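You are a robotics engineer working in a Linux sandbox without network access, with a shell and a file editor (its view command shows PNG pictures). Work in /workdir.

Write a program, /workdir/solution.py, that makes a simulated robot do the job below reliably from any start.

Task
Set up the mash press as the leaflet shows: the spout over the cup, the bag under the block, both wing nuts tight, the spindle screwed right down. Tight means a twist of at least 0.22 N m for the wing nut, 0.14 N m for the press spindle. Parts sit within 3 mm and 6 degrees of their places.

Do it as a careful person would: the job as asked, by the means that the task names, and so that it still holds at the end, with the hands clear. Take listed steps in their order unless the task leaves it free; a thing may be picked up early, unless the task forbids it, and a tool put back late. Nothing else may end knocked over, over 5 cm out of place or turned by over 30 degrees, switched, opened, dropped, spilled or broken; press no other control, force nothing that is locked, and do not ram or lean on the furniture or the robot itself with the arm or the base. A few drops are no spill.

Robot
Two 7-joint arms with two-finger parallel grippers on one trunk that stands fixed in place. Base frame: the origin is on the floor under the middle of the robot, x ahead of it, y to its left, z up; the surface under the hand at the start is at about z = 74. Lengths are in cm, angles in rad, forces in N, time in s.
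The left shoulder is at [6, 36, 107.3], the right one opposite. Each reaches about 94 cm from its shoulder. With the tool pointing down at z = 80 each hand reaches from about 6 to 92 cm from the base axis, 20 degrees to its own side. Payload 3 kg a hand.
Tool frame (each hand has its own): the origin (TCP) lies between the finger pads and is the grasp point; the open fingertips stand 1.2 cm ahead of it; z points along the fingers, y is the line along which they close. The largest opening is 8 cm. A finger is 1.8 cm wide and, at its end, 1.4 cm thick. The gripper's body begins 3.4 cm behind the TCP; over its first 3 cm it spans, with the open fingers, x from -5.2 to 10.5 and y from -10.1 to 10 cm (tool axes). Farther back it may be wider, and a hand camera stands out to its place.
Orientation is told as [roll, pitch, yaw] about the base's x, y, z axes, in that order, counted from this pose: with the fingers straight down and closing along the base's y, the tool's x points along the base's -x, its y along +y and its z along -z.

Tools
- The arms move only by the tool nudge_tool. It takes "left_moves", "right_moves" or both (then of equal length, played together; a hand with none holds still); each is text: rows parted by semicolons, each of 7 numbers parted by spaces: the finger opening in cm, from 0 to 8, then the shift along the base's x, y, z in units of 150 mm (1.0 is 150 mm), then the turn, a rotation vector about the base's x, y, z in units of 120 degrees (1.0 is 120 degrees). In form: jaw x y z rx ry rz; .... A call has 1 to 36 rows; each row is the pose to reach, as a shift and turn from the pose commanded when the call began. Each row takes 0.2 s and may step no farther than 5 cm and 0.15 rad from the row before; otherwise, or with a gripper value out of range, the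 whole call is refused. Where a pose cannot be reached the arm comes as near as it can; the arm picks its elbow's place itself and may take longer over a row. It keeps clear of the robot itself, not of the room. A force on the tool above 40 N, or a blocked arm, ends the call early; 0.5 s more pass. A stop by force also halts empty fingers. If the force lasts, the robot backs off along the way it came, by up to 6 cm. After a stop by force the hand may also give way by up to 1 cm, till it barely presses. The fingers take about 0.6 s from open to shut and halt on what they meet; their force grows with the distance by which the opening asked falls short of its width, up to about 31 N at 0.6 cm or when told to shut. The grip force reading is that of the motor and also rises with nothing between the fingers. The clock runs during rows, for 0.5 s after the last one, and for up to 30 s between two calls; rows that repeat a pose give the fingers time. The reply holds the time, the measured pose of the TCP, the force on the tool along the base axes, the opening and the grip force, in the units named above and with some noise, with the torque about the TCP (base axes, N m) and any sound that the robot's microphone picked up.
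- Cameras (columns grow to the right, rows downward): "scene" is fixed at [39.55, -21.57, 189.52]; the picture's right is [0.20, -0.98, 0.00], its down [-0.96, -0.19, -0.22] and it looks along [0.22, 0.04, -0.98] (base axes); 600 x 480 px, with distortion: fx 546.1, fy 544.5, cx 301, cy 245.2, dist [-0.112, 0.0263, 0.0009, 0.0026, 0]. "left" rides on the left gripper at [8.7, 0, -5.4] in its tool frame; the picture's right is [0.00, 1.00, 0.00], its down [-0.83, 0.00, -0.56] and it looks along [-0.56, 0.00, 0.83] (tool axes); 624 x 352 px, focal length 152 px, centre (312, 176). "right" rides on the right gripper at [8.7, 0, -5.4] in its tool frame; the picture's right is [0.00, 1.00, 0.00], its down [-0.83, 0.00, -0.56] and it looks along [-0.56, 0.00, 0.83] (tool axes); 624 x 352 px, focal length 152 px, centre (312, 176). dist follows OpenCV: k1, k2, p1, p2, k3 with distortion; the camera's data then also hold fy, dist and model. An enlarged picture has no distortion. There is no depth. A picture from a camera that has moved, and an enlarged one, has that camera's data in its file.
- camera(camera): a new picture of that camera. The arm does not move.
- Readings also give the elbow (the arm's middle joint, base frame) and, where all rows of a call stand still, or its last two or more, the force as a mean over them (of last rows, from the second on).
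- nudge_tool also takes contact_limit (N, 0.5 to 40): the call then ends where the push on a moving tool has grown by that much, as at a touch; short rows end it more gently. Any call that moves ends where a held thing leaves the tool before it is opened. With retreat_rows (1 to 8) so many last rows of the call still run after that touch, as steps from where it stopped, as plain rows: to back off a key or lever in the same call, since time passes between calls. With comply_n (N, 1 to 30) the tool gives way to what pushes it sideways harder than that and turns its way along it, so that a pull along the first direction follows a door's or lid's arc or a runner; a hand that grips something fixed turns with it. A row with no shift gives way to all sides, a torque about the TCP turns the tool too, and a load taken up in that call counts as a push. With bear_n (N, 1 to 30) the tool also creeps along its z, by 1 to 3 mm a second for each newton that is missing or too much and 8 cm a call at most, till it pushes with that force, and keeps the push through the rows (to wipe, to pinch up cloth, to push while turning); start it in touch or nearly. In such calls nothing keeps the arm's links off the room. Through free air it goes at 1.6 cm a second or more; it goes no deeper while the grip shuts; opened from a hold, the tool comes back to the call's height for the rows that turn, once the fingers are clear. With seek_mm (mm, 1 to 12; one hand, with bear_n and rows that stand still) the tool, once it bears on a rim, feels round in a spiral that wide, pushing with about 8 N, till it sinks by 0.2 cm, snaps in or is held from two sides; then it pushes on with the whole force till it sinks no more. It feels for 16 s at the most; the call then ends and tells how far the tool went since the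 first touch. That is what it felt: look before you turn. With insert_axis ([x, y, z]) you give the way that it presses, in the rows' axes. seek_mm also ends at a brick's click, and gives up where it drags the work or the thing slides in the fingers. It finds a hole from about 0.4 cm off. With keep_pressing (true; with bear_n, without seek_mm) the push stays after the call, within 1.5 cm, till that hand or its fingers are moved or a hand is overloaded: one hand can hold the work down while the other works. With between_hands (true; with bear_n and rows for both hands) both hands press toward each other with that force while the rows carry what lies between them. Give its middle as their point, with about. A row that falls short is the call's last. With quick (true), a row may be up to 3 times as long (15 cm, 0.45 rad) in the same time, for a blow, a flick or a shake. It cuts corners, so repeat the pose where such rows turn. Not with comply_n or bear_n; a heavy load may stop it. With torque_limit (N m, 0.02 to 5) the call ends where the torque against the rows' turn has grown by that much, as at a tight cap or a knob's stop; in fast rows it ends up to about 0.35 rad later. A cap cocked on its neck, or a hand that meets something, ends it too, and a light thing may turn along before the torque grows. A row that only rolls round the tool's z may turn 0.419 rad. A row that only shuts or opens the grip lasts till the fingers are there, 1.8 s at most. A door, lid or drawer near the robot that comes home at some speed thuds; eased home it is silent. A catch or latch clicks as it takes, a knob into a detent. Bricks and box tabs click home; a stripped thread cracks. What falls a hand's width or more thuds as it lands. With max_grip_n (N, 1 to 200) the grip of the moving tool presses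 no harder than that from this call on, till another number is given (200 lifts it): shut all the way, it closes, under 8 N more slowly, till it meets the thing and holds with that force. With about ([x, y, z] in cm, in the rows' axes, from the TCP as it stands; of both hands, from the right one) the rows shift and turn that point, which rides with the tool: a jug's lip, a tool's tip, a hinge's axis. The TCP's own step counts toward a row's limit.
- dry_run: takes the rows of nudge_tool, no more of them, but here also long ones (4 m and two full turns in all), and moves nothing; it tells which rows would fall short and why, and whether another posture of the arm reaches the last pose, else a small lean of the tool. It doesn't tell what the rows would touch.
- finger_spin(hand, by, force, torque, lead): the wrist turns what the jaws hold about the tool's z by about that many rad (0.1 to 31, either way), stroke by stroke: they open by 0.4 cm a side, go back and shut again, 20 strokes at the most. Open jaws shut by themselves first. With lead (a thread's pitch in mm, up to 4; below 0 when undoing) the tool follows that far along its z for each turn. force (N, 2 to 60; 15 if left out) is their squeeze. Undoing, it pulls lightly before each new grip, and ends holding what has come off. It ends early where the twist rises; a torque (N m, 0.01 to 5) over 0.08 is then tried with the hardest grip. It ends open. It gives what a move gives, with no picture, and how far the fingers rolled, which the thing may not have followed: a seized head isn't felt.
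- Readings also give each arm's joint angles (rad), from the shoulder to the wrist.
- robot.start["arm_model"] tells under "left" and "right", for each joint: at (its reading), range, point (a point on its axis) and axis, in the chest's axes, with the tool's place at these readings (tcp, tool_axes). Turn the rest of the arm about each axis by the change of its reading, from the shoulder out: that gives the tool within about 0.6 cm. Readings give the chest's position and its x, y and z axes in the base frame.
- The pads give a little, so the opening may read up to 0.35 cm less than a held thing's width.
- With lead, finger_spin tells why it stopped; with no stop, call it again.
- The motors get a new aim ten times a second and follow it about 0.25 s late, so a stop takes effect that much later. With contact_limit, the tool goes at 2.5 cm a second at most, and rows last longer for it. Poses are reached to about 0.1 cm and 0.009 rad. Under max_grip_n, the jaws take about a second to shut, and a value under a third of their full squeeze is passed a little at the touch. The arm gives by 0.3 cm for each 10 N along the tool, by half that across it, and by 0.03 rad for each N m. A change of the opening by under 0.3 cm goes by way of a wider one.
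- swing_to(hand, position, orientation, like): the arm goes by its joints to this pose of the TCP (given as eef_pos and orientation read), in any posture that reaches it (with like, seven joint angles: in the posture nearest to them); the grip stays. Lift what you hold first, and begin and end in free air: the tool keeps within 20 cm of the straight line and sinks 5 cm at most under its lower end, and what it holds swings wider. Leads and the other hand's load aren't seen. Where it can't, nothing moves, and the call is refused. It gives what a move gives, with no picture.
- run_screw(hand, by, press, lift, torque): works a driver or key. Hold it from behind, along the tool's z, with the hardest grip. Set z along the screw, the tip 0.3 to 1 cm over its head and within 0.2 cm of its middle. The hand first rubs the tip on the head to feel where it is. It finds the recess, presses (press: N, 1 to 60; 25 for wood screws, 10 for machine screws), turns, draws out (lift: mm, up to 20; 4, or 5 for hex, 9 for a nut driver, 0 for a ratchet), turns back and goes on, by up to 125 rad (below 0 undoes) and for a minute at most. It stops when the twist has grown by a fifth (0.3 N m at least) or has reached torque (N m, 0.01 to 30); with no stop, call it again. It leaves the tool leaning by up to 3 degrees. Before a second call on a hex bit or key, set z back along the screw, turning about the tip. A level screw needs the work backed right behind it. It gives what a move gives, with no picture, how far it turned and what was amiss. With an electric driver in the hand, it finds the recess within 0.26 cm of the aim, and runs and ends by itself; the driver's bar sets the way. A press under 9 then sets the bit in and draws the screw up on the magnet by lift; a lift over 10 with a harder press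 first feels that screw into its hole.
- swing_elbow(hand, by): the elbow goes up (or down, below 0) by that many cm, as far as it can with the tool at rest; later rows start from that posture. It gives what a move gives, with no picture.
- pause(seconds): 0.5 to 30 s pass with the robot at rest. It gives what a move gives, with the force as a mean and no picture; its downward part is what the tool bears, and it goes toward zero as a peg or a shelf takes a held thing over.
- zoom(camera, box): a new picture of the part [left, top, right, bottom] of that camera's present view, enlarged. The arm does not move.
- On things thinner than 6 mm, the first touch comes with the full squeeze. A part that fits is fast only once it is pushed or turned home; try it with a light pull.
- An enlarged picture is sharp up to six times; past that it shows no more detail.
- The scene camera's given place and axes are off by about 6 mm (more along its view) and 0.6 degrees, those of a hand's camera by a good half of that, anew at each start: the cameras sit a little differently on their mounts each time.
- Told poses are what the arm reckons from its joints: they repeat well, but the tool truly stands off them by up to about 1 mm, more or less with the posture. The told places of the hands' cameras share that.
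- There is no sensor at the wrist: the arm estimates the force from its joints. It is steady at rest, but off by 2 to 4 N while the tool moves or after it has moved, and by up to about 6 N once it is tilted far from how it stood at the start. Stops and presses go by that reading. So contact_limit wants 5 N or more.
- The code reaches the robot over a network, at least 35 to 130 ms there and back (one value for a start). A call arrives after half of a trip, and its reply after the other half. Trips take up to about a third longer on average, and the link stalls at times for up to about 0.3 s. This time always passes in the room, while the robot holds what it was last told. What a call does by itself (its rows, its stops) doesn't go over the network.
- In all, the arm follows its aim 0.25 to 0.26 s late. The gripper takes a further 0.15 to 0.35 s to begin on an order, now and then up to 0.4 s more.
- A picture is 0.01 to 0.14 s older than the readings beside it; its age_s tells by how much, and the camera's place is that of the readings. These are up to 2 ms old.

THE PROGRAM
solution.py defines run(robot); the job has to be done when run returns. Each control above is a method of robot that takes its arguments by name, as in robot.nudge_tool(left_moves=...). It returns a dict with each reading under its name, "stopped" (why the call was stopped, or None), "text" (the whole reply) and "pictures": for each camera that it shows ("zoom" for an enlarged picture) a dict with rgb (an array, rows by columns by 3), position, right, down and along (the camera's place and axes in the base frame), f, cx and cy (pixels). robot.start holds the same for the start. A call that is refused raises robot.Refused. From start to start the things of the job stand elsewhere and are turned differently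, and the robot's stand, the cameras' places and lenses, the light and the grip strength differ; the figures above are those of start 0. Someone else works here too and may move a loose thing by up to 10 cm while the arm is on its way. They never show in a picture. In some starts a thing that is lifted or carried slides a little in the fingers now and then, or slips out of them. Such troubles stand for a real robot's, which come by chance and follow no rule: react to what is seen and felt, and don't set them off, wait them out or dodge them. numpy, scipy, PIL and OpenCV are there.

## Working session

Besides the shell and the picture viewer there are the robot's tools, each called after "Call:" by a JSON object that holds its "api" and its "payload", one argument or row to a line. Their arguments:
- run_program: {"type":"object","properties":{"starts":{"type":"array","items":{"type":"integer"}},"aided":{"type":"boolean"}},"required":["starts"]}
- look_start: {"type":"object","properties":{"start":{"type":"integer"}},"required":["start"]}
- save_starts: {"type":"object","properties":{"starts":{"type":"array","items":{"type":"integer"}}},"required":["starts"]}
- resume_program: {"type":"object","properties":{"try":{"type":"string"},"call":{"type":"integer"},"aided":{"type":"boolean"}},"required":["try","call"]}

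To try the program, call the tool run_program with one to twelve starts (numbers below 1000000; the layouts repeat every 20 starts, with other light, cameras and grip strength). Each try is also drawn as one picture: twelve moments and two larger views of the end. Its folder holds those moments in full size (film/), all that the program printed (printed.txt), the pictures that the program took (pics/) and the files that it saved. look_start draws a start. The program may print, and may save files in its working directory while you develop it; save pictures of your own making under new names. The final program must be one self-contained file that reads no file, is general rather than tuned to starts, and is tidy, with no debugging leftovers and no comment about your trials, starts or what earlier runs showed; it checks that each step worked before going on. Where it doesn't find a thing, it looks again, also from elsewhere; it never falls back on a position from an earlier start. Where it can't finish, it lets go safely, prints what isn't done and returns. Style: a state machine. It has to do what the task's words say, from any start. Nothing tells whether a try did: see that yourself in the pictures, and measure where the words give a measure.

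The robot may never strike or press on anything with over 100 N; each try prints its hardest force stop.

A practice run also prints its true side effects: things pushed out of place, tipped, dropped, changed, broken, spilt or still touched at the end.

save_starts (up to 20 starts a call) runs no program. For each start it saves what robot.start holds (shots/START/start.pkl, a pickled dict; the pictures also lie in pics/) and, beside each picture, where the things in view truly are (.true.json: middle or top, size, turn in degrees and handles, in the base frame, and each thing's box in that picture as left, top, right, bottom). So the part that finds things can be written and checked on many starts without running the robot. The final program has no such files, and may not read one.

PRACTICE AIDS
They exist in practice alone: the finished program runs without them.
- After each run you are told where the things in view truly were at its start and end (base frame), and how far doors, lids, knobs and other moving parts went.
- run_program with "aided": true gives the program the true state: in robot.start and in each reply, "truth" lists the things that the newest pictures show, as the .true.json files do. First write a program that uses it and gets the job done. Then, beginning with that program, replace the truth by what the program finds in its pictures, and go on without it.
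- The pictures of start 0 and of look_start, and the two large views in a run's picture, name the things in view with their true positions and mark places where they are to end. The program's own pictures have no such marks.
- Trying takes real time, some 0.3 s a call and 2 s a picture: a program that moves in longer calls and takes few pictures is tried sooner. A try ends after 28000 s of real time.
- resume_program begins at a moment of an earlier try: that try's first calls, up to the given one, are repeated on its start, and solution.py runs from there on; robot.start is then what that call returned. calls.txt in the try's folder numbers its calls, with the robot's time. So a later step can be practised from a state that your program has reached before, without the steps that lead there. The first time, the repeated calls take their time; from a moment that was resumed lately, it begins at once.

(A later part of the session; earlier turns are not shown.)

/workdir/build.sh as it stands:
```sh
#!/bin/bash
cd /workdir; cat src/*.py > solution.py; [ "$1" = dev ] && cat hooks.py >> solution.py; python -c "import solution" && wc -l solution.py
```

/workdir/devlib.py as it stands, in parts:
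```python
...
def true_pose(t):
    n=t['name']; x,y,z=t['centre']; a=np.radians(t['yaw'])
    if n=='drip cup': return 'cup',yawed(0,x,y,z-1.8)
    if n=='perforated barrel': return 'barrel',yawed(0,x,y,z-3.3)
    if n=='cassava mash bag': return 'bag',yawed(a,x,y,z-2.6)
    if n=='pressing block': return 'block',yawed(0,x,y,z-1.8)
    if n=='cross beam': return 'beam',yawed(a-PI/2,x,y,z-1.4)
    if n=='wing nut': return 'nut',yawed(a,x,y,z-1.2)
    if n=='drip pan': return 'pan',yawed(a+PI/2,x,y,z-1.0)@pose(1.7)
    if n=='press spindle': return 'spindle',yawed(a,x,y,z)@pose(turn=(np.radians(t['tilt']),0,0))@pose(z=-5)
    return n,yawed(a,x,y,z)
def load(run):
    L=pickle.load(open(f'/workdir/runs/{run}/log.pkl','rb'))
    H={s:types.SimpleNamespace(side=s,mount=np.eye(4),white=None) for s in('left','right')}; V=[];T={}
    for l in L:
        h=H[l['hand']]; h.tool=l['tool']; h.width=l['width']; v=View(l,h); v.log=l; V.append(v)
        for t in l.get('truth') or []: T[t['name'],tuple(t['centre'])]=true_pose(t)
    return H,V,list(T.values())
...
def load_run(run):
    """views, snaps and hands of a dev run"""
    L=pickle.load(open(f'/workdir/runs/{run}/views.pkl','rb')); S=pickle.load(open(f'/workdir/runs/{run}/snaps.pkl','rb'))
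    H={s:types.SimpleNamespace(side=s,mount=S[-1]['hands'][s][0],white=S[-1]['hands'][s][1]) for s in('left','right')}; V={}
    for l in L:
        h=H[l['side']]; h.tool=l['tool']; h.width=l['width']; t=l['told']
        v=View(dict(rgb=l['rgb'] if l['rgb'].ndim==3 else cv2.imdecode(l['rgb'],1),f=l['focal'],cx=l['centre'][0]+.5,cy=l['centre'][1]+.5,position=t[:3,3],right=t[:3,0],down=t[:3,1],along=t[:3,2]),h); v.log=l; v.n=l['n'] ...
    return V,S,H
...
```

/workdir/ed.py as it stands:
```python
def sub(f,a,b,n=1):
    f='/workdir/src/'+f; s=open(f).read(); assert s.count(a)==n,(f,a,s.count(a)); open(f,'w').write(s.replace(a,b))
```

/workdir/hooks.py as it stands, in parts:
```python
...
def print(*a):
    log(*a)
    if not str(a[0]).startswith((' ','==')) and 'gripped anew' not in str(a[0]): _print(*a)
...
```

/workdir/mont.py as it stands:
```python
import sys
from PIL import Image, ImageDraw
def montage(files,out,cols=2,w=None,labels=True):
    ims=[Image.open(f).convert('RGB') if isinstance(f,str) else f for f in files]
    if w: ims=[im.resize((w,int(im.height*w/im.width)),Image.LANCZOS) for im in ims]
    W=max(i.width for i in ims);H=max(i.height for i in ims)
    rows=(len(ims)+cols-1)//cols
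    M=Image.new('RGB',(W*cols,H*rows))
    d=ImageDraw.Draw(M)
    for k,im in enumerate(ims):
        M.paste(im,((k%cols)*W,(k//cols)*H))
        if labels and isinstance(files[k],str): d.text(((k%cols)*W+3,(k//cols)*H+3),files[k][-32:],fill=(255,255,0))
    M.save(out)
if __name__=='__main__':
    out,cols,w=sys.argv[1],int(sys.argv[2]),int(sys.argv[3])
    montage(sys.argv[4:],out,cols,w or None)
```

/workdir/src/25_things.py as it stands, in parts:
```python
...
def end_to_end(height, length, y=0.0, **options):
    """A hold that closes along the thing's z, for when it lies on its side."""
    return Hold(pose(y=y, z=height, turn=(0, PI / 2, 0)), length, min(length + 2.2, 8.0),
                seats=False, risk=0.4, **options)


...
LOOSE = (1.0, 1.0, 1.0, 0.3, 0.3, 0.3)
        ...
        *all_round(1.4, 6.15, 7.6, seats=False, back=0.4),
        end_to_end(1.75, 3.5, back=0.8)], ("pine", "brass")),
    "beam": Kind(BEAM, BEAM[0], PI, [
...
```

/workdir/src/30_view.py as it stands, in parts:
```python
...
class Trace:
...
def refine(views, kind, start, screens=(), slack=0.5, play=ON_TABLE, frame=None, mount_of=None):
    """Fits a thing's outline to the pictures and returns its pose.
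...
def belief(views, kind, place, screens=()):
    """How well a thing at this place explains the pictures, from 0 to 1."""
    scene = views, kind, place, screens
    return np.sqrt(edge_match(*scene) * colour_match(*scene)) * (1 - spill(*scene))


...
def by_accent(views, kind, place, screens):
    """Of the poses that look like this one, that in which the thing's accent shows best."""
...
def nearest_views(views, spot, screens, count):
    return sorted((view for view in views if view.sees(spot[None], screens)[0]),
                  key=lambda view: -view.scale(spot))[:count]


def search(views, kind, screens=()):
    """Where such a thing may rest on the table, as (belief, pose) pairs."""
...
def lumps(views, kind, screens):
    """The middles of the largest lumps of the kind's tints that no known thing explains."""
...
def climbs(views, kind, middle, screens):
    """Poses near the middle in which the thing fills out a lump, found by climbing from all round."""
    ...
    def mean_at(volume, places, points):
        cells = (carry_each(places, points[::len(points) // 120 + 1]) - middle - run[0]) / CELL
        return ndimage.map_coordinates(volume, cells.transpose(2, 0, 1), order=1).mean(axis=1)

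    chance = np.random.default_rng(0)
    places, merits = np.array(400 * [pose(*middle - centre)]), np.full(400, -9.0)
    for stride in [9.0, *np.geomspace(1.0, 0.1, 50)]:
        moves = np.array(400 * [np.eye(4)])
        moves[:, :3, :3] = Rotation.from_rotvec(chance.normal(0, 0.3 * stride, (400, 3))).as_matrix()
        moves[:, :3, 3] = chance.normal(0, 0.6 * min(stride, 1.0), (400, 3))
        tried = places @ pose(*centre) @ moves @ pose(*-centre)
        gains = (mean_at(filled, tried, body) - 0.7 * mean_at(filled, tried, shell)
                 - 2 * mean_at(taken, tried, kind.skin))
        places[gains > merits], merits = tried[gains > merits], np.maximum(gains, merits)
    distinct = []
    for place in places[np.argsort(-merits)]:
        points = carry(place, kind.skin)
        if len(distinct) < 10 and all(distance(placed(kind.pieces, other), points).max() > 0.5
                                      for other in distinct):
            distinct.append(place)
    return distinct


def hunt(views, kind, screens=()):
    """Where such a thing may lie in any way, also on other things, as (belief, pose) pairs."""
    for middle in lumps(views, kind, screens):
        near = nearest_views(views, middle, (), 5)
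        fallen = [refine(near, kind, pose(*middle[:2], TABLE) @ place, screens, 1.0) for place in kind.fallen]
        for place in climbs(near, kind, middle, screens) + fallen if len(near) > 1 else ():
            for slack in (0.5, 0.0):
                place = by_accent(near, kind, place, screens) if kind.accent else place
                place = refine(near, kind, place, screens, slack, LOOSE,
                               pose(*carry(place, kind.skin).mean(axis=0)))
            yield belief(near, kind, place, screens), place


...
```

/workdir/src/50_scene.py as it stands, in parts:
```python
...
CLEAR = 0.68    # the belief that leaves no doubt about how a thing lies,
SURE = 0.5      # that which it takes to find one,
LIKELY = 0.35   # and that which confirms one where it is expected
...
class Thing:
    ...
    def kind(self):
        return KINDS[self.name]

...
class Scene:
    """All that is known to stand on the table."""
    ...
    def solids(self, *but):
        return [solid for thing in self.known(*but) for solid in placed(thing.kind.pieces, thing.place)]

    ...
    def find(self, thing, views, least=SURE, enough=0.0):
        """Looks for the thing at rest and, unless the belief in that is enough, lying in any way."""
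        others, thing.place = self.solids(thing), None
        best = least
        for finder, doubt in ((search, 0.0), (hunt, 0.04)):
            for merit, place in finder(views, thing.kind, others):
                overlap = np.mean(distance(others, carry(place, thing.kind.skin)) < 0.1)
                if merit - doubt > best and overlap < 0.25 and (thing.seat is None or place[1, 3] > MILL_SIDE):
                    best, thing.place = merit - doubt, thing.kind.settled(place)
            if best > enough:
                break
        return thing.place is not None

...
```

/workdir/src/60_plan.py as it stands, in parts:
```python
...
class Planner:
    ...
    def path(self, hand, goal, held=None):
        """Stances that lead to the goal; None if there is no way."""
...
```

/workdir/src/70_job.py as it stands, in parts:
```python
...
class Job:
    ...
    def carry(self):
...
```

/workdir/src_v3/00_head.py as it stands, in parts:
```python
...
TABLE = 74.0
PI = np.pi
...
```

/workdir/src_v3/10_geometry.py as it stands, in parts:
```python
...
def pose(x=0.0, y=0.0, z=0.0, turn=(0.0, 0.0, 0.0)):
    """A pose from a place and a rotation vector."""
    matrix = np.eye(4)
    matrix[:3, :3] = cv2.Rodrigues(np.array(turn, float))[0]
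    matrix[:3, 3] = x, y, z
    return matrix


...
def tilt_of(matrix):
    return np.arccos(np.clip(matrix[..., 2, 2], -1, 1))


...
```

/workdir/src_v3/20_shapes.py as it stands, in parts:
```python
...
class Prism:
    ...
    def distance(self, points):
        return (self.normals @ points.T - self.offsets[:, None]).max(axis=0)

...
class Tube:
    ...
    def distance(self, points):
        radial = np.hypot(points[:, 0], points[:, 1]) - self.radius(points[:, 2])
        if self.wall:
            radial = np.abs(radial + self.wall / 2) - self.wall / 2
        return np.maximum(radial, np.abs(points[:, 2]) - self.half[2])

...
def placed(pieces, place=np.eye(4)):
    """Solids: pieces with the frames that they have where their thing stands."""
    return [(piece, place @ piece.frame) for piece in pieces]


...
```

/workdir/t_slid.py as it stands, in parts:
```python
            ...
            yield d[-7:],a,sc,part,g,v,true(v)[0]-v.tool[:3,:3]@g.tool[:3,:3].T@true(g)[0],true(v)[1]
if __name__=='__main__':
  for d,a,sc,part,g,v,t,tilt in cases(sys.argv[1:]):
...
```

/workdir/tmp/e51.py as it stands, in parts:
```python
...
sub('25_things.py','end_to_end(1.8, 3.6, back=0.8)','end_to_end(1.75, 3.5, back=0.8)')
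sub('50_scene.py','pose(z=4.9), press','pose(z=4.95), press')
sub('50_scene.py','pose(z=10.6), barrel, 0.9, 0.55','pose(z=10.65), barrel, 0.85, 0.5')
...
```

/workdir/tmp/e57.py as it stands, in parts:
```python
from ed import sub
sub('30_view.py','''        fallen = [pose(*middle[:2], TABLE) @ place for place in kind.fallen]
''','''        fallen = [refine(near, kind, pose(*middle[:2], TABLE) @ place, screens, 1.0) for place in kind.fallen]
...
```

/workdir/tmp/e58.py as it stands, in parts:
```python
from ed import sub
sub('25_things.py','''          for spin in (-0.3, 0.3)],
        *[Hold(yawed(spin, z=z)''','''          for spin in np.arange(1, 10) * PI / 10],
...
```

```bash
cd /workdir && cat > t_fall.py <<'EOF'
from devlib import *
from multiprocessing import Pool
NAMES={'cup':'drip cup','pan':'drip pan','barrel':'perforated barrel','bag':'cassava mash bag','block':'pressing block','beam':'cross beam','nut':'wing nut','spindle':'press spindle'}
MID={'cup':(0,0,1.8),'pan':(-1.7,0,1),'barrel':(0,0,3.25),'bag':(0,0,2.6),'block':(0,0,1.75),'beam':(0,0,1.4),'nut':(0,0,1.2),'spindle':(0,0,5)}
def cases():
    out=[]
    for d in sorted(glob.glob('runs/04[3-9]*')+glob.glob('runs/05*')):
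        run=os.path.basename(d)
        if not os.path.exists(d+'/views.pkl'): continue
        L=pickle.load(open(d+'/views.pkl','rb')); S=pickle.load(open(d+'/snaps.pkl','rb')); seen=collections.Counter()
        for i,(s,nx) in enumerate(zip(S,S[1:])):
            if s['state'] in('SEARCH','EXAMINE'):
                name=Scene().parts[s['part']].name; vs=[l for l in L if s['n']<l['n']<=nx['n']]
                T=[t for l in vs for t in l['truth'] or [] if t['name']==NAMES[name]]
                odd=[t for t in T if (abs(t['tilt']-(80 if name=='spindle' else 0))>8 or t['centre'][2]>78) and not(name=='nut' and t['centre'][2]>93 and t['tilt']<5)]
                if len(vs)>1 and odd:
                    key=(name,s['state'],tuple(np.round(odd[-1]['centre']))); seen[key]+=1
                    if seen[key]<2: out.append((run,i,odd[-1]))
    return out
def one(case):
    run,i,t=case; V,S,H=load_run(run); s=S[i]; sc=Scene()
    for th,d in zip(sc.things,s['things']): vars(th).update(d)
    part=sc.parts[s['part']]; views=[V[m] for m in V if s['n']<m<=S[i+1]['n']]; close=s['state']=='EXAMINE'
    if FRESH: part.place=None
    best=[0]; _b=belief
    def b(*a): r=_b(*a); best[0]=max(best[0],r); return r
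    globals()['belief']=b; t0=time.time(); ok=sc.find(part,views,LIKELY if close else SURE,CLEAR); globals()['belief']=_b
    if ok: e=np.linalg.norm(carry(part.place,np.array(MID[part.name],float))-t['centre']); tl=np.degrees(tilt_of(part.place)); dt=min(abs(tl-t['tilt']),abs(180-tl-t['tilt']) if part.name=='barrel' else 999)
    else: e=dt=99
    return f"{'ok  ' if e<.5 and dt<8 else 'BAD '}{run} {s['n']} {s['state'][:2]} {part.name} {len(views)}v {t['centre']} {t['tilt']} -> b {best[0]:.2f} err {e:.1f} dtilt {dt:.0f} {time.time()-t0:.0f}s"
import collections
FRESH='fresh' in sys.argv
if __name__=='__main__':
    C=cases(); C=[c for c in C if not[a for a in sys.argv[1:] if a!='fresh' and a!='all'] or any(a in c[2]['name'] or a in c[0] for a in sys.argv[1:])]
    with Pool(2) as p: R=p.map(one,C,1)
    for r in R:
        if r.startswith('BAD') or 'all' in sys.argv: print(r)
    print(sum(r.startswith('ok') for r in R),'of',len(R))
EOF
export OMP_NUM_THREADS=1 OPENBLAS_NUM_THREADS=1; time timeout 570 python3 -u t_fall.py fresh all
```

```text
ok  043_start20 61 SE bag 4v [63.7, 11.5, 76.7] 91 -> b 0.00 err 0.2 dtilt 2 16s
ok  043_start20 71 EX bag 4v [63.7, 11.5, 76.7] 91 -> b 0.00 err 0.1 dtilt 1 8s
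ok  043_start20 92 SE bag 4v [63.7, 11.2, 76.7] 91 -> b 0.00 err 0.2 dtilt 2 13s
ok  043_start20 103 EX bag 4v [63.7, 11.2, 76.7] 91 -> b 0.00 err 0.1 dtilt 1 8s
ok  043_start20 146 SE cup 4v [47.3, -17.5, 76.2] 85 -> b 0.00 err 0.2 dtilt 1 3s
ok  043_start20 155 EX cup 4v [47.3, -17.5, 76.2] 85 -> b 0.00 err 0.1 dtilt 0 3s
ok  043_start20 198 SE nut 4v [68.2, -34.3, 74.9] 90 -> b 0.00 err 0.2 dtilt 3 6s
ok  043_start20 206 EX nut 4v [68.2, -34.3, 74.9] 90 -> b 0.00 err 0.2 dtilt 1 4s
ok  043_start21 61 SE block 4v [66.3, -35.5, 75.8] 180 -> b 0.00 err 0.0 dtilt 2 7s
ok  043_start21 71 EX block 4v [66.3, -35.5, 75.8] 180 -> b 0.00 err 0.1 dtilt 0 5s
ok  043_start21 90 SE block 4v [60.1, -46.7, 77.1] 90 -> b 0.00 err 0.1 dtilt 1 7s
ok  043_start21 98 EX block 4v [60.1, -46.7, 77.1] 90 -> b 0.00 err 0.1 dtilt 0 6s
ok  043_start21 134 SE bag 4v [43.8, 0.2, 76.8] 93 -> b 0.00 err 0.1 dtilt 2 11s
ok  043_start21 143 EX bag 4v [43.8, 0.2, 76.8] 93 -> b 0.00 err 0.1 dtilt 1 19s
ok  043_start22 45 SE barrel 4v [45.1, 14.2, 77.5] 90 -> b 0.00 err 0.1 dtilt 1 11s
ok  043_start22 88 SE nut 4v [42.3, -0.9, 74.9] 90 -> b 0.00 err 0.2 dtilt 1 5s
ok  043_start22 96 EX nut 4v [42.3, -0.9, 74.9] 90 -> b 0.00 err 0.2 dtilt 0 4s
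ok  043_start22 134 SE bag 4v [46.3, 13.4, 76.8] 88 -> b 0.00 err 0.3 dtilt 1 14s
ok  043_start22 142 EX bag 4v [46.3, 13.4, 76.8] 88 -> b 0.00 err 0.3 dtilt 2 16s
ok  043_start23 43 SE cup 4v [47.6, -22.1, 76.2] 85 -> b 0.00 err 0.2 dtilt 1 3s
ok  043_start23 51 EX cup 4v [47.6, -22.1, 76.2] 85 -> b 0.00 err 0.1 dtilt 0 3s
ok  043_start23 110 SE nut 4v [53.3, -49.7, 74.8] 123 -> b 0.00 err 0.1 dtilt 3 11s
ok  043_start23 119 EX nut 4v [53.3, -49.7, 74.8] 123 -> b 0.00 err 0.2 dtilt 1 7s
ok  043_start23 142 SE nut 4v [49.7, -49.9, 74.9] 90 -> b 0.00 err 0.2 dtilt 0 11s
ok  043_start23 152 EX nut 4v [49.7, -49.9, 74.9] 90 -> b 0.00 err 0.1 dtilt 0 10s
ok  043_start23 168 SE nut 4v [50.7, -51.2, 74.9] 90 -> b 0.00 err 0.2 dtilt 2 11s
ok  043_start23 177 EX nut 4v [50.7, -51.2, 74.9] 90 -> b 0.00 err 0.2 dtilt 0 11s
ok  043_start24 42 SE bag 4v [54.6, 11.5, 76.8] 89 -> b 0.00 err 0.3 dtilt 5 14s
ok  043_start24 50 EX bag 4v [54.6, 11.5, 76.8] 89 -> b 0.00 err 0.2 dtilt 0 18s
ok  043_start24 86 SE nut 4v [50.0, -50.8, 74.8] 123 -> b 0.00 err 0.1 dtilt 7 11s
ok  043_start24 95 EX nut 4v [50.0, -50.8, 74.8] 123 -> b 0.00 err 0.0 dtilt 1 5s
ok  043_start24 163 SE cup 4v [37.9, -17.9, 76.2] 85 -> b 0.00 err 0.1 dtilt 1 3s
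ok  043_start24 172 EX cup 4v [37.9, -17.9, 76.2] 85 -> b 0.00 err 0.1 dtilt 0 3s
ok  043_start25 45 SE nut 4v [45.8, 10.4, 74.8] 123 -> b 0.00 err 0.1 dtilt 0 5s
ok  043_start25 53 EX nut 4v [45.8, 10.4, 74.8] 123 -> b 0.00 err 0.1 dtilt 1 5s
ok  043_start25 71 SE nut 4v [44.1, 7.9, 74.9] 90 -> b 0.00 err 0.1 dtilt 1 4s
ok  043_start25 79 EX nut 4v [44.1, 7.9, 74.9] 90 -> b 0.00 err 0.1 dtilt 0 4s
ok  043_start25 94 SE nut 4v [45.5, 8.1, 74.9] 90 -> b 0.00 err 0.1 dtilt 0 5s
ok  043_start25 102 EX nut 4v [45.5, 8.1, 74.9] 90 -> b 0.00 err 0.1 dtilt 1 5s
ok  043_start25 118 SE nut 4v [49.5, 10.7, 74.8] 123 -> b 0.00 err 0.1 dtilt 3 6s
ok  043_start25 126 EX nut 4v [49.5, 10.7, 74.8] 123 -> b 0.00 err 0.1 dtilt 1 6s
ok  043_start25 262 SE block 4v [51.6, -54.7, 76.2] 140 -> b 0.00 err 0.0 dtilt 3 7s
ok  043_start25 273 EX block 4v [51.6, -54.7, 76.2] 140 -> b 0.00 err 0.0 dtilt 1 4s
BAD 043_start25 349 EX barrel 4v [39.8, -2.5, 77.5] 90 -> b 0.00 err 99.0 dtilt 99 2s
ok  046_start40 137 SE bag 4v [54.4, -6.8, 76.6] 180 -> b 0.00 err 0.4 dtilt 2 15s
ok  046_start40 146 EX bag 4v [54.4, -6.8, 76.6] 180 -> b 0.00 err 0.3 dtilt 1 6s
ok  046_start40 169 SE bag 4v [54.9, 4.3, 76.8] 93 -> b 0.00 err 0.1 dtilt 1 13s
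ok  046_start40 179 EX bag 4v [54.9, 4.3, 76.8] 93 -> b 0.00 err 0.1 dtilt 2 10s
BAD 046_start41 92 SE barrel 4v [69.3, -18.3, 83.5] 15 -> b 0.00 err 0.2 dtilt 9 12s
ok  046_start41 100 EX barrel 4v [69.3, -18.3, 83.5] 15 -> b 0.00 err 0.1 dtilt 0 14s
BAD 046_start41 116 SE barrel 4v [68.6, -18.5, 83.3] 11 -> b 0.00 err 1.2 dtilt 16 13s
ok  046_start41 124 EX barrel 4v [68.6, -18.5, 83.3] 11 -> b 0.00 err 0.1 dtilt 2 14s
BAD 046_start41 142 SE barrel 4v [67.2, -17.9, 82.5] 5 -> b 0.00 err 0.8 dtilt 84 11s
BAD 046_start41 151 EX barrel 4v [67.2, -17.9, 82.5] 5 -> b 0.00 err 0.4 dtilt 84 12s
ok  046_start44 47 SE cup 4v [52.3, -6.1, 76.2] 85 -> b 0.00 err 0.2 dtilt 0 3s
ok  046_start44 55 EX cup 4v [52.3, -6.1, 76.2] 85 -> b 0.00 err 0.2 dtilt 1 3s
ok  046_start44 196 SE bag 4v [56.7, -6.8, 76.2] 180 -> b 0.00 err 0.4 dtilt 3 23s
ok  046_start44 204 EX bag 4v [56.7, -6.8, 76.2] 180 -> b 0.00 err 0.3 dtilt 2 8s
ok  046_start44 233 SE bag 4v [56.4, 1.8, 76.8] 93 -> b 0.00 err 0.1 dtilt 3 15s
ok  046_start44 242 EX bag 4v [56.4, 1.8, 76.8] 93 -> b 0.00 err 0.1 dtilt 2 6s
BAD 046_start46 211 SE block 4v [60.0, -19.6, 75.8] 180 -> b 0.00 err 99.0 dtilt 99 8s
BAD 046_start46 245 EX block 4v [60.0, -19.6, 75.8] 180 -> b 0.00 err 1.6 dtilt 141 8s
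ok  046_start46 303 SE block 4v [56.0, 1.5, 75.8] 180 -> b 0.00 err 0.1 dtilt 1 3s
ok  046_start46 312 EX block 4v [56.0, 1.5, 75.8] 180 -> b 0.00 err 0.1 dtilt 0 4s
ok  046_start46 337 SE block 4v [53.9, 4.2, 77.1] 90 -> b 0.00 err 0.1 dtilt 0 3s
ok  046_start46 345 EX block 4v [53.9, 4.2, 77.1] 90 -> b 0.00 err 0.1 dtilt 2 4s
ok  046_start49 189 SE beam 4v [43.8, -19.0, 75.4] 180 -> b 0.00 err 0.2 dtilt 0 7s
ok  046_start49 199 EX beam 4v [43.8, -19.0, 75.4] 180 -> b 0.00 err 0.1 dtilt 0 18s
BAD 046_start49 523 SE spindle 4v [71.2, -19.1, 88.8] 2 -> b 0.00 err 99.0 dtilt 99 10s
ok  046_start49 620 EX spindle 4v [71.2, -19.1, 88.8] 2 -> b 0.00 err 0.3 dtilt 1 6s
ok  046_start53 173 SE barrel 4v [46.7, -2.7, 77.5] 90 -> b 0.00 err 0.1 dtilt 1 13s
ok  046_start53 182 EX barrel 4v [46.7, -2.7, 77.5] 90 -> b 0.00 err 0.1 dtilt 0 8s
64 of 72
real	5m46.970s
user	9m54.388s
sys	0m6.830s
```

```bash
cd /workdir && cat > tmp/e59.py <<'EOF'
from ed import sub
sub('30_view.py','''                 - 2 * mean_at(taken, tried, kind.skin))
''','''                 - 2 * mean_at(taken, tried, kind.skin) - 0.04 * (tried[:, 2] @ np.r_[centre, 1.0] - middle[2]))
''')
sub('30_view.py','''    distinct = []
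    for place in places[np.argsort(-merits)]:
        points = carry(place, kind.skin)
        if len(distinct) < 10 and all(distance(placed(kind.pieces, other), points).max() > 0.5
                                      for other in distinct):
            distinct.append(place)
    return distinct
''','''    distinct, apart = [], np.clip(0.13 * kind.size, 0.5, 0.8)
    for place in places[np.argsort(-merits)]:
        points = carry(place, kind.skin)
        if len(distinct) < 10 and all(distance(placed(kind.pieces, other), points).max() > apart
                                      for other in distinct):
            distinct.append(place)
    return distinct + [pose(*carry(distinct[0], centre) - centre)]
''')
sub('30_view.py','''def hunt(views, kind, screens=()):
    """Where such a thing may lie in any way, also on other things, as (belief, pose) pairs."""
    for middle in lumps(views, kind, screens):
        near = nearest_views(views, middle, (), 5)
        fallen = [refine(near, kind, pose(*middle[:2], TABLE) @ place, screens, 1.0) for place in kind.fallen]
        for place in climbs(near, kind, middle, screens) + fallen if len(near) > 1 else ():
            for slack in (0.5, 0.0):
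                place = by_accent(near, kind, place, screens) if kind.accent else place
                place = refine(near, kind, place, screens, slack, LOOSE,
                               pose(*carry(place, kind.skin).mean(axis=0)))
            yield belief(near, kind, place, screens), place
''','''def fit_freely(views, kind, place, screens):
    """The belief in the pose near this one that fits best, and that pose."""
    for slack in (0.5, 0.0):
        place = by_accent(views, kind, place, screens) if kind.accent else place
        place = refine(views, kind, place, screens, slack, LOOSE, pose(*carry(place, kind.skin).mean(axis=0)))
    return belief(views, kind, place, screens), place


def hunt(views, kind, screens=(), former=None):
    """Where such a thing may lie in any way, also on other things, as (belief, pose) pairs."""
    if former is not None:
        yield fit_freely(views, kind, former, screens)
    for middle in lumps(views, kind, screens):
        near = nearest_views(views, middle, (), 5)
        fallen = [refine(near, kind, pose(*middle[:2], TABLE) @ place, screens, 1.0) for place in kind.fallen]
        for place in climbs(near, kind, middle, screens) + fallen if len(near) > 1 else ():
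            yield fit_freely(near, kind, place, screens)
''')
sub('50_scene.py','''        others, thing.place = self.solids(thing), None
        best = least
        for finder, doubt in ((search, 0.0), (hunt, 0.04)):
            for merit, place in finder(views, thing.kind, others):
''','''        others, best = self.solids(thing), least
        finders = (search(views, thing.kind, others), 0.0), (hunt(views, thing.kind, others, thing.place), 0.04)
        thing.place = None
        for finds, doubt in finders:
            for merit, place in finds:
''')
sub('25_things.py','''        end_to_end(1.75, 3.5, back=0.8)], ("pine", "brass")),''','''        end_to_end(1.75, 3.5, back=0.8)], ("pine", "brass"), fallen=[pose(z=3.5, turn=(PI, 0, 0))]),''')
EOF
PYTHONPATH=. python3 tmp/e59.py; export OMP_NUM_THREADS=1 OPENBLAS_NUM_THREADS=1; time timeout 570 python3 -u t_fall.py fresh
```

```text
BAD 043_start25 349 EX barrel 4v [39.8, -2.5, 77.5] 90 -> b 0.00 err 99.0 dtilt 99 2s
BAD 046_start41 92 SE barrel 4v [69.3, -18.3, 83.5] 15 -> b 0.00 err 0.4 dtilt 14 12s
BAD 046_start41 116 SE barrel 4v [68.6, -18.5, 83.3] 11 -> b 0.00 err 1.5 dtilt 17 13s
BAD 046_start41 142 SE barrel 4v [67.2, -17.9, 82.5] 5 -> b 0.00 err 0.9 dtilt 1 11s
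BAD 046_start49 523 SE spindle 4v [71.2, -19.1, 88.8] 2 -> b 0.00 err 99.0 dtilt 99 8s
67 of 72
real	5m54.293s
user	10m36.556s
sys	0m11.177s
```

```bash
cd /workdir && ./build.sh dev && grep -v "^   #" runs/046_start49/log.txt | grep -A75 "DEV drop beam" | grep -v "found\|hunt 0\|belief\|held" | cut -c1-190 | head -50
```

```text
1961 solution.py
DEV drop beam at row 19/23 [ 62.51 -19.18  92.72]
beam: it slipped from the fingers
== SEARCH beam @189 t=388
   search 0.52 [ 43.8 -19.2  75.4] tilt 0.0 | true [43.8, -19.0, 75.4] yaw 76.0 tilt 180 err [-0.  -0.2  0. ]
   place [ 43.88 -19.14  75.47] tilt 179.7 | true [43.8, -19.0, 75.4] yaw 76.0 tilt 180 err [ 0.08 -0.14  0.07] cpu 6.4
== EXAMINE beam @199 t=405
   place [ 43.82 -19.12  75.48] tilt 179.8 | true [43.8, -19.0, 75.4] yaw 76.0 tilt 180 err [ 0.02 -0.12  0.08] cpu 13.4
== PLAN beam @209 t=426
   plan right hold 1 cost 9.9 grasp [ 45.96 -10.58  75.75   1.33  -0.73   0.18] release [57.62  3.91 91.02  2.62  0.65  1.13] seats False tipped 3.14>1.09 cpu 1.0
== APPROACH beam @209 t=426
   place [ 43.87 -19.01  75.48] tilt 179.8 | true [43.8, -19.0, 75.4] yaw 76.0 tilt 180 err [ 0.07 -0.01  0.08] cpu 0.2
== GRIP beam @213 t=448
== CARRY beam @218 t=456
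== SET_DOWN beam @222 t=465
beam: set down to be gripped anew
== SEARCH beam @226 t=471
   search 0.82 [57.55  3.95 75.4 ] tilt 0.0 | true [57.5, 4.1, 75.4] yaw -30.0 tilt 0 err [ 0.05 -0.15  0.  ]
   place [57.55  3.95 75.4 ] tilt 0.0 | true [57.5, 4.1, 75.4] yaw -30.0 tilt 0 err [ 0.05 -0.15  0.  ] cpu 1.6
== PLAN beam @235 t=488
   plan right hold 0 cost 0.0 grasp [57.55  3.95 75.6   2.62 -0.    0.  ] release [ 67.07 -19.11  91.6    1.57  -0.     0.  ] seats True tipped 0.00>0.00 cpu 0.1
== APPROACH beam @235 t=488
   place [57.5   3.94 75.4 ] tilt 0.0 | true [57.5, 4.1, 75.4] yaw -30.0 tilt 0 err [ 0.   -0.16  0.  ] cpu 0.2
== GRIP beam @240 t=498
== CARRY beam @245 t=506
beam: it slipped from the fingers
== SEARCH beam @248 t=514
   search 0.84 [ 48.23 -15.98  75.4 ] tilt 0.0 | true [48.2, -15.9, 75.4] yaw -84.0 tilt 0 err [ 0.03 -0.08  0.  ]
   place [ 48.23 -15.98  75.4 ] tilt 0.0 | true [48.2, -15.9, 75.4] yaw -84.0 tilt 0 err [ 0.03 -0.08  0.  ] cpu 1.5
== PLAN beam @256 t=529
   plan right hold 0 cost 0.4 grasp [ 48.23 -15.98  75.6    1.68  -0.     0.  ] release [ 67.07 -19.11  91.6    1.57  -0.     0.  ] seats True tipped 0.00>0.00 cpu 0.1
== APPROACH beam @256 t=529
   place [ 48.19 -15.97  75.4 ] tilt 0.0 | true [48.2, -15.9, 75.4] yaw -84.0 tilt 0 err [-0.01 -0.07  0.  ] cpu 0.2
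== GRIP beam @260 t=538
== CARRY beam @265 t=546
== SEAT beam @267 t=551
== INSPECT beam @273 t=561
   seen [ 67.12 -19.12  91.42] tilt 0.6 | true [67.1, -19.0, 91.4] yaw -90.0 tilt 0 err [ 0.02 -0.12  0.02] off seat [ 0.06 -0.02  0.02 -0.15 -0.6  -0.02]
== CHOOSE beam @277 t=566
== PLAN nut @277 t=566
   plan right hold 0 cost 0.2 grasp [ 60.59 -45.71  75.5    0.32  -0.     0.  ] release [ 67.07 -26.91  94.2    0.59  -0.     0.  ] seats True tipped 0.00>0.00 cpu 0.1
== APPROACH nut @277 t=566
   place [ 60.57 -45.73  75.2 ] tilt 0.0 | true [60.6, -45.6, 75.2] yaw -162.0 tilt 0 err [-0.03 -0.13  0.  ] cpu 0.2
== GRIP nut @280 t=570
== CARRY nut @284 t=576
== SEAT nut @285 t=580
== INSPECT nut @292 t=589
   seen [ 67.05 -26.9   93.93] tilt 0.3 | true [67.1, -26.8, 93.9] yaw -145.0 tilt 0 err [-0.05 -0.1   0.03] off seat [-0.02 -0.    0.73 -0.15  0.25 34.98]
== SCREW nut @297 t=596
== INSPECT nut @386 t=734
   seen [ 67.07 -26.9   93.17] tilt 0.3 | true [67.1, -26.8, 93.2] yaw 177.0 tilt 0 err [-0.03 -0.1  -0.03] off seat [-0.01  0.01 -0.03  0.06  0.29 -3.32]
```

Call:
{"api": "run_program", "payload": {
  "starts": [23,28,30,38,34,27,33,29],
  "aided": true
}}

```text
start 23: the program ran to its end; ended at 1024 s after 562 calls; force stops 0; side effects: none; picture: runs/047_start23/film.png
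truly, at the start (base frame, cm): drip cup middle [52.7, -7.2, 75.8], turned 9.0 degrees; drip pan middle [52.7, 8.5, 75.0], turned -137.0 degrees; perforated barrel middle [82.0, 4.4, 77.3], turned 77.0 degrees; cassava mash bag middle [80.6, 14.4, 76.6], turned -42.0 degrees; pressing block middle [81.2, -33.3, 75.8], turned -66.0 degrees; cross beam middle [47.6, -30.4, 75.4], turned 62.0 degrees; wing nut middle [59.3, -23.8, 75.2], turned 89.0 degrees; wing nut middle [68.2, -30.0, 75.2], turned 23.0 degrees; press spindle middle [62.8, -44.5, 75.5], turned -158.0 degrees; new millstone middle [64.6, -57.5, 76.5], turned -80.0 degrees; spindle holder middle [78.0, -43.5, 75.8], turned -90.0 degrees
truly, at the end (base frame, cm): drip cup middle [62.1, -14.1, 76.4], turned -40.0 degrees; drip pan middle [70.4, -14.1, 79.5], turned -90.0 degrees; perforated barrel middle [72.1, -14.1, 82.2], turned -28.0 degrees; cassava mash bag middle [72.1, -14.1, 82.0], turned -69.0 degrees; pressing block middle [72.1, -14.1, 86.4], turned 48.0 degrees; cross beam middle [72.1, -14.1, 91.4], turned 90.0 degrees; wing nut middle [72.1, -21.8, 93.2], turned -1.0 degrees; wing nut middle [72.1, -6.2, 93.2], turned -178.0 degrees; press spindle middle [72.1, -14.1, 93.2], turned 135.0 degrees
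nut: it is not where it was
The press is set up.

start 28: the program ran to its end; ended at 1066 s after 559 calls; force stops 0; side effects: none; picture: runs/047_start28/film.png
truly, at the start (base frame, cm): drip cup middle [50.6, -6.7, 75.8], turned -69.0 degrees; drip pan middle [62.5, 11.7, 75.0], turned 169.0 degrees; perforated barrel middle [84.1, -1.3, 77.3], turned -70.0 degrees; cassava mash bag middle [79.1, 11.3, 76.6], turned 4.0 degrees; pressing block middle [83.8, -32.1, 75.8], turned -1.0 degrees; cross beam middle [51.5, -28.1, 75.4], turned 121.0 degrees; wing nut middle [65.0, -29.8, 75.2], turned 0.0 degrees; wing nut middle [62.8, -33.7, 75.2], turned 172.0 degrees; press spindle middle [70.7, -39.7, 75.5], turned -134.0 degrees
truly, at the end (base frame, cm): drip cup middle [62.1, -14.0, 76.4], turned -120.0 degrees; drip pan middle [70.4, -14.0, 79.5], turned -89.0 degrees; perforated barrel middle [72.2, -13.9, 82.2], turned 159.0 degrees; cassava mash bag middle [72.4, -13.6, 82.0], turned 11.0 degrees; pressing block middle [72.3, -13.8, 86.4], turned -24.0 degrees; cross beam middle [72.1, -13.9, 91.4], turned 90.0 degrees; wing nut middle [72.1, -6.2, 93.2], turned 26.0 degrees; wing nut middle [72.1, -21.8, 93.2], turned 173.0 degrees; press spindle middle [72.1, -13.9, 93.2], turned 135.0 degrees
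cup: it is not where it was
The press is set up.

start 30: the program ran to its end; ended at 1071 s after 593 calls; force stops 0; side effects: none; picture: runs/047_start30/film.png
truly, at the start (base frame, cm): drip cup middle [53.9, -15.0, 75.8], turned 37.0 degrees; drip pan middle [62.4, 20.2, 75.0], turned 100.0 degrees; perforated barrel middle [67.1, 2.7, 77.3], turned 46.0 degrees; cassava mash bag middle [82.7, 8.8, 76.6], turned 58.0 degrees; pressing block middle [82.9, -31.9, 75.8], turned 173.0 degrees; cross beam middle [54.3, -41.5, 75.4], turned 21.0 degrees; wing nut middle [70.3, -31.7, 75.2], turned 100.0 degrees; wing nut middle [67.6, -40.9, 75.2], turned -94.0 degrees; press spindle middle [78.0, -48.1, 75.5], turned 109.0 degrees
truly, at the end (base frame, cm): drip cup middle [62.1, -14.0, 76.4], turned 18.0 degrees; drip pan middle [70.4, -14.0, 79.5], turned -90.0 degrees; perforated barrel middle [72.2, -14.1, 82.2], turned 20.0 degrees; cassava mash bag middle [72.2, -13.9, 82.0], turned -83.0 degrees; pressing block middle [72.2, -14.1, 86.4], turned 139.0 degrees; cross beam middle [72.1, -13.9, 91.4], turned 90.0 degrees; wing nut middle [72.1, -6.2, 93.2], turned 10.0 degrees; wing nut middle [72.1, -21.8, 93.2], turned 169.0 degrees; press spindle middle [72.1, -13.9, 93.2], turned 100.0 degrees
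bag: it slipped from the fingers
bag: it slipped from the fingers
nut: it slipped from the fingers
The press is set up.

start 38: the program ran to its end; ended at 882 s after 486 calls; force stops 0; side effects: none; picture: runs/047_start38/film.png
truly, at the start (base frame, cm): drip cup middle [58.0, 2.8, 75.8], turned -140.0 degrees; drip pan middle [61.0, 18.5, 75.0], turned 33.0 degrees; perforated barrel middle [75.8, 7.0, 77.3], turned 116.0 degrees; cassava mash bag middle [88.1, 15.5, 76.6], turned -72.0 degrees; pressing block middle [81.1, -30.3, 75.8], turned 12.0 degrees; cross beam middle [52.3, -12.0, 75.4], turned -56.0 degrees; wing nut middle [62.1, -34.7, 75.2], turned -154.0 degrees; wing nut middle [58.8, -40.7, 75.2], turned -94.0 degrees; press spindle middle [93.8, -42.2, 75.5], turned -43.0 degrees; new millstone middle [64.6, -57.5, 76.5], turned -80.0 degrees
truly, at the end (base frame, cm): drip cup middle [62.1, -14.0, 76.4], turned 167.0 degrees; drip pan middle [70.4, -14.0, 79.5], turned -91.0 degrees; perforated barrel middle [72.1, -14.0, 82.2], turned 142.0 degrees; cassava mash bag middle [72.1, -13.9, 82.0], turned 148.0 degrees; pressing block middle [72.2, -13.9, 86.4], turned -33.0 degrees; cross beam middle [72.1, -14.0, 91.4], turned -90.0 degrees; wing nut middle [72.1, -21.8, 93.2], turned 176.0 degrees; wing nut middle [72.1, -6.2, 93.2], turned -173.0 degrees; press spindle middle [72.1, -14.0, 93.2], turned 101.0 degrees
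The press is set up.

start 34: the program ran to its end; ended at 1019 s after 523 calls; force stops 1, the hardest at 43 N; side effects: none; picture: runs/047_start34/film.png
truly, at the start (base frame, cm): drip cup middle [64.9, 1.2, 75.8], turned 171.0 degrees; drip pan middle [67.8, 12.5, 75.0], turned 78.0 degrees; perforated barrel middle [82.6, 13.3, 77.3], turned -39.0 degrees; cassava mash bag middle [78.0, 24.6, 76.6], turned -165.0 degrees; pressing block middle [86.4, -25.4, 75.8], turned -63.0 degrees; cross beam middle [52.8, -25.2, 75.4], turned -117.0 degrees; wing nut middle [73.9, -25.5, 75.2], turned -163.0 degrees; wing nut middle [64.3, -33.3, 75.2], turned 101.0 degrees; press spindle middle [87.0, -41.0, 75.5], turned -125.0 degrees; new millstone middle [69.6, -52.5, 76.5], turned -80.0 degrees; thumb nut middle [63.1, -62.5, 74.8], turned 90.0 degrees; cracked millstone middle [84.1, -52.5, 76.5], turned -90.0 degrees
truly, at the end (base frame, cm): drip cup middle [67.1, -9.0, 76.4], turned 51.0 degrees; drip pan middle [75.3, -9.0, 79.5], turned -91.0 degrees; perforated barrel middle [77.0, -9.0, 82.2], turned -51.0 degrees; cassava mash bag middle [77.0, -8.9, 82.0], turned 146.0 degrees; pressing block middle [77.0, -9.0, 86.4], turned 4.0 degrees; cross beam middle [77.1, -9.0, 91.4], turned -90.0 degrees; wing nut middle [77.1, -16.8, 93.2], turned 171.0 degrees; wing nut middle [77.1, -1.2, 93.2], turned 2.0 degrees; press spindle middle [77.1, -9.0, 93.2], turned -157.0 degrees
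barrel: it is not where it was
The press is set up.

start 27: the program ran to its end; ended at 959 s after 522 calls; force stops 0; side effects: none; picture: runs/047_start27/film.png
truly, at the start (base frame, cm): drip cup middle [53.5, 1.1, 75.8], turned 135.0 degrees; drip pan middle [57.5, 16.1, 75.0], turned 60.0 degrees; perforated barrel middle [84.5, -0.8, 77.3], turned 7.0 degrees; cassava mash bag middle [80.9, 9.3, 76.6], turned 28.0 degrees; pressing block middle [83.7, -24.5, 75.8], turned -83.0 degrees; cross beam middle [56.5, -28.5, 75.4], turned -27.0 degrees; wing nut middle [71.0, -34.2, 75.2], turned 154.0 degrees; wing nut middle [49.8, -42.6, 75.2], turned 164.0 degrees; press spindle middle [71.4, -45.2, 75.5], turned 23.0 degrees
truly, at the end (base frame, cm): drip cup middle [62.1, -14.0, 76.4], turned 86.0 degrees; drip pan middle [70.3, -14.0, 79.5], turned -91.0 degrees; perforated barrel middle [72.1, -14.0, 82.2], turned -123.0 degrees; cassava mash bag middle [72.1, -14.0, 82.0], turned 36.0 degrees; pressing block middle [72.1, -14.0, 86.4], turned -50.0 degrees; cross beam middle [72.1, -14.0, 91.4], turned 90.0 degrees; wing nut middle [72.1, -21.8, 93.2], turned -141.0 degrees; wing nut middle [72.1, -6.2, 93.2], turned 176.0 degrees; press spindle middle [72.1, -14.0, 93.2], turned 135.0 degrees
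The press is set up.

start 33: the program ran to its end; ended at 1124 s after 583 calls; force stops 0; side effects: none; picture: runs/047_start33/film.png
truly, at the start (base frame, cm): drip cup middle [59.4, -4.6, 75.8], turned -36.0 degrees; drip pan middle [54.7, 11.8, 75.0], turned 43.0 degrees; perforated barrel middle [82.8, 7.2, 77.3], turned -180.0 degrees; cassava mash bag middle [73.4, 18.4, 76.6], turned -14.0 degrees; pressing block middle [83.9, -22.6, 75.8], turned 63.0 degrees; cross beam middle [45.3, -26.0, 75.4], turned 166.0 degrees; wing nut middle [65.2, -31.5, 75.2], turned 77.0 degrees; wing nut middle [58.5, -38.2, 75.2], turned 13.0 degrees; press spindle middle [80.4, -33.4, 75.5], turned 56.0 degrees
truly, at the end (base frame, cm): drip cup middle [62.1, -13.9, 76.4], turned -172.0 degrees; drip pan middle [70.4, -14.0, 79.5], turned -91.0 degrees; perforated barrel middle [72.1, -13.9, 82.2], turned 20.0 degrees; cassava mash bag middle [72.2, -13.8, 82.0], turned -15.0 degrees; pressing block middle [72.2, -13.9, 86.4], turned 29.0 degrees; cross beam middle [72.1, -13.9, 91.4], turned -90.0 degrees; wing nut middle [72.1, -6.2, 93.2], turned -1.0 degrees; wing nut middle [72.1, -21.8, 93.2], turned -12.0 degrees; press spindle middle [72.1, -13.9, 93.2], turned 135.0 degrees
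cup: it slipped from the fingers
barrel: it is not where it was
bag: it slipped from the fingers
The press is set up.

start 29: the program ran to its end; ended at 878 s after 484 calls; force stops 0; side effects: none; picture: runs/047_start29/film.png
truly, at the start (base frame, cm): drip cup middle [55.4, -8.6, 75.8], turned 133.0 degrees; drip pan middle [62.7, 7.9, 75.0], turned -146.0 degrees; perforated barrel middle [78.3, -10.7, 77.3], turned 39.0 degrees; cassava mash bag middle [79.2, 10.1, 76.6], turned -128.0 degrees; pressing block middle [73.9, -37.9, 75.8], turned 128.0 degrees; cross beam middle [44.5, -31.9, 75.4], turned 27.0 degrees; wing nut middle [62.6, -36.2, 75.2], turned -135.0 degrees; wing nut middle [60.6, -45.6, 75.2], turned -162.0 degrees; press spindle middle [83.9, -46.9, 75.5], turned -4.0 degrees; new millstone middle [59.6, -62.5, 76.5], turned -80.0 degrees; spindle holder middle [73.1, -48.5, 75.8], turned -90.0 degrees
truly, at the end (base frame, cm): drip cup middle [57.1, -19.0, 76.4], turned 133.0 degrees; drip pan middle [65.3, -19.0, 79.5], turned -91.0 degrees; perforated barrel middle [67.0, -19.0, 82.2], turned 39.0 degrees; cassava mash bag middle [67.0, -19.0, 82.0], turned -136.0 degrees; pressing block middle [67.0, -19.0, 86.4], turned -116.0 degrees; cross beam middle [67.1, -18.9, 91.4], turned 90.0 degrees; wing nut middle [67.1, -11.2, 93.2], turned -174.0 degrees; wing nut middle [67.1, -26.8, 93.2], turned 173.0 degrees; press spindle middle [67.1, -18.9, 93.2], turned 124.0 degrees
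The press is set up.
```

```bash
cd /workdir; grep -B3 -A22 "== SEAT bag" runs/047_start28/log.txt | cut -c1-220; echo; grep -n "force\|N " runs/047_start34/log.txt | cut -c1-260 | head
```

```text
   held [53.98 11.98 76.6 ] tilt 0.1 | true [54.1, 11.9, 76.6] yaw 4.0 tilt 0 err [-0.12  0.08  0.  ] bias 0.44 change [ 0.06  0.05 -0.31 -1.58  0.61  0.  ]
== CARRY bag @174 t=382
   #175 t=388 r n22 p=[72.03, -14.0, 92.41] o=[0.0, 0.004, 1.176] F=[0.4, 0.8, -1.4] Tz=-0.12 w=5.67 el=129 q1=0.3 q5=-0.0 
== SEAT bag @175 t=388
   held [ 72.03 -14.01  90.61] tilt 0.2 | true [72.1, -14.1, 90.6] yaw 11.0 tilt 0 err [-0.07  0.09  0.01] slid 0.46 change [-0.24 -0.31  0.15 -1.82  1.62  0.03]
   #177 t=389 r n2 p=[72.09, -13.77, 91.33] o=[-0.009, -0.035, 1.176] F=[0.7, 0.8, -0.7] Tz=-0.02 w=5.67 el=128 q1=0.3 q5=-0.0 
   #178 t=391 r n5 p=[72.1, -13.75, 90.48] o=[-0.009, -0.035, 1.176] F=[1.1, -0.1, -0.2] Tz=-0.02 w=5.67 el=128 q1=0.3 q5=-0.0 
   #179 t=394 r n15 p=[72.13, -13.81, 87.06] o=[-0.008, -0.042, 1.176] F=[1.4, 0.0, -0.2] Tz=-0.08 w=5.67 el=127 q1=0.3 q5=-0.0 
   #180 t=396 r n1 p=[72.13, -13.81, 87.07] o=[-0.008, -0.042, 1.176] F=[1.4, -0.3, 0.6] Tz=-0.12 w=7.57 el=127 q1=0.3 q5=-0.0 
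   #181 t=397 r n3 p=[72.11, -13.79, 88.52] o=[-0.008, -0.042, 1.176] F=[0.2, 0.1, -1.0] Tz=-0.12 w=7.57 el=128 q1=0.3 q5=-0.0 
== INSPECT bag @181 t=397
   #182 t=398 r n5 p=[71.92, -14.04, 97.52] o=[-0.002, -0.003, 1.424] F=[0.2, 0.1, -1.2] Tz=-0.15 w=7.57 el=130 q1=0.2 q5=-0.1 
   #184 t=402 r n15 p=[71.96, -13.93, 97.56] o=[0.004, -0.002, -0.175] F=[0.9, -2.0, 0.3] Tz=0.02 w=7.57 el=130 q1=0.5 q5=0.1 
   belief 0.54 edge 0.70 colour 0.67 spill 0.22 views [183, 185]
   seen [ 71.99 -13.98  82.  ] tilt 0.0 | true [72.4, -13.6, 82.0] yaw 11.0 tilt 0 err [-0.41 -0.38  0.  ] off seat [0. 0. 0. 0. 0. 0.]
== CHOOSE bag @185 t=402
== PLAN block @185 t=402
   plan right hold 11 cost 0.8 grasp [ 83.7  -32.06  77.67   1.31   0.15  -0.04] release [ 72.04 -13.97  88.32   0.92   0.12  -0.09] seats True tipped 0.00>0.00 cpu 0.8
== APPROACH block @185 t=402
   #186 t=407 r n15 p=[83.71, -32.11, 91.95] o=[-0.002, -0.15, 1.316] F=[0.1, -0.6, -0.2] Tz=-0.15 w=4.58 el=121 q1=-0.0 q5=0.1 
   #187 t=409 r n4 p=[83.73, -32.05, 83.7] o=[-0.002, -0.15, 1.314] F=[1.6, -0.1, -0.1] Tz=0.07 w=4.58 el=117 q1=-0.0 q5=0.1 
   belief 0.77 edge 0.79 colour 0.76 spill 0.00 views [188]
   place [ 83.71 -32.1   75.75] tilt 0.0 | true [83.8, -32.1, 75.8] yaw -1.0 tilt 0 err [-0.09 -0.   -0.05] cpu 0.2
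== GRIP block @188 t=409
   #189 t=411 r n3 p=[83.67, -32.08, 80.2] o=[-0.002, -0.15, 1.314] F=[0.7, 1.2, 1.0] Tz=-0.06 w=4.58 el=115 q1=-0.0 q5=0.1 
   #190 t=414 r n10 p=[83.72, -32.12, 77.65] o=[-0.002, -0.15, 1.314] F=[0.8, 0.0, 0.8] Tz=0.01 w=4.58 el=113 q1=-0.0 q5=0.1 

24:== PLAN cup @34 t=67
58:== PLAN pan @59 t=132
77:== SET_DOWN pan @72 t=163
96:== PLAN pan @90 t=207
126:== PLAN barrel @111 t=251
142:== SET_DOWN barrel @121 t=274
154:== PLAN barrel @132 t=295
173:== PLAN barrel @147 t=331
204:== PLAN bag @169 t=372
223:== SET_DOWN bag @182 t=401
```

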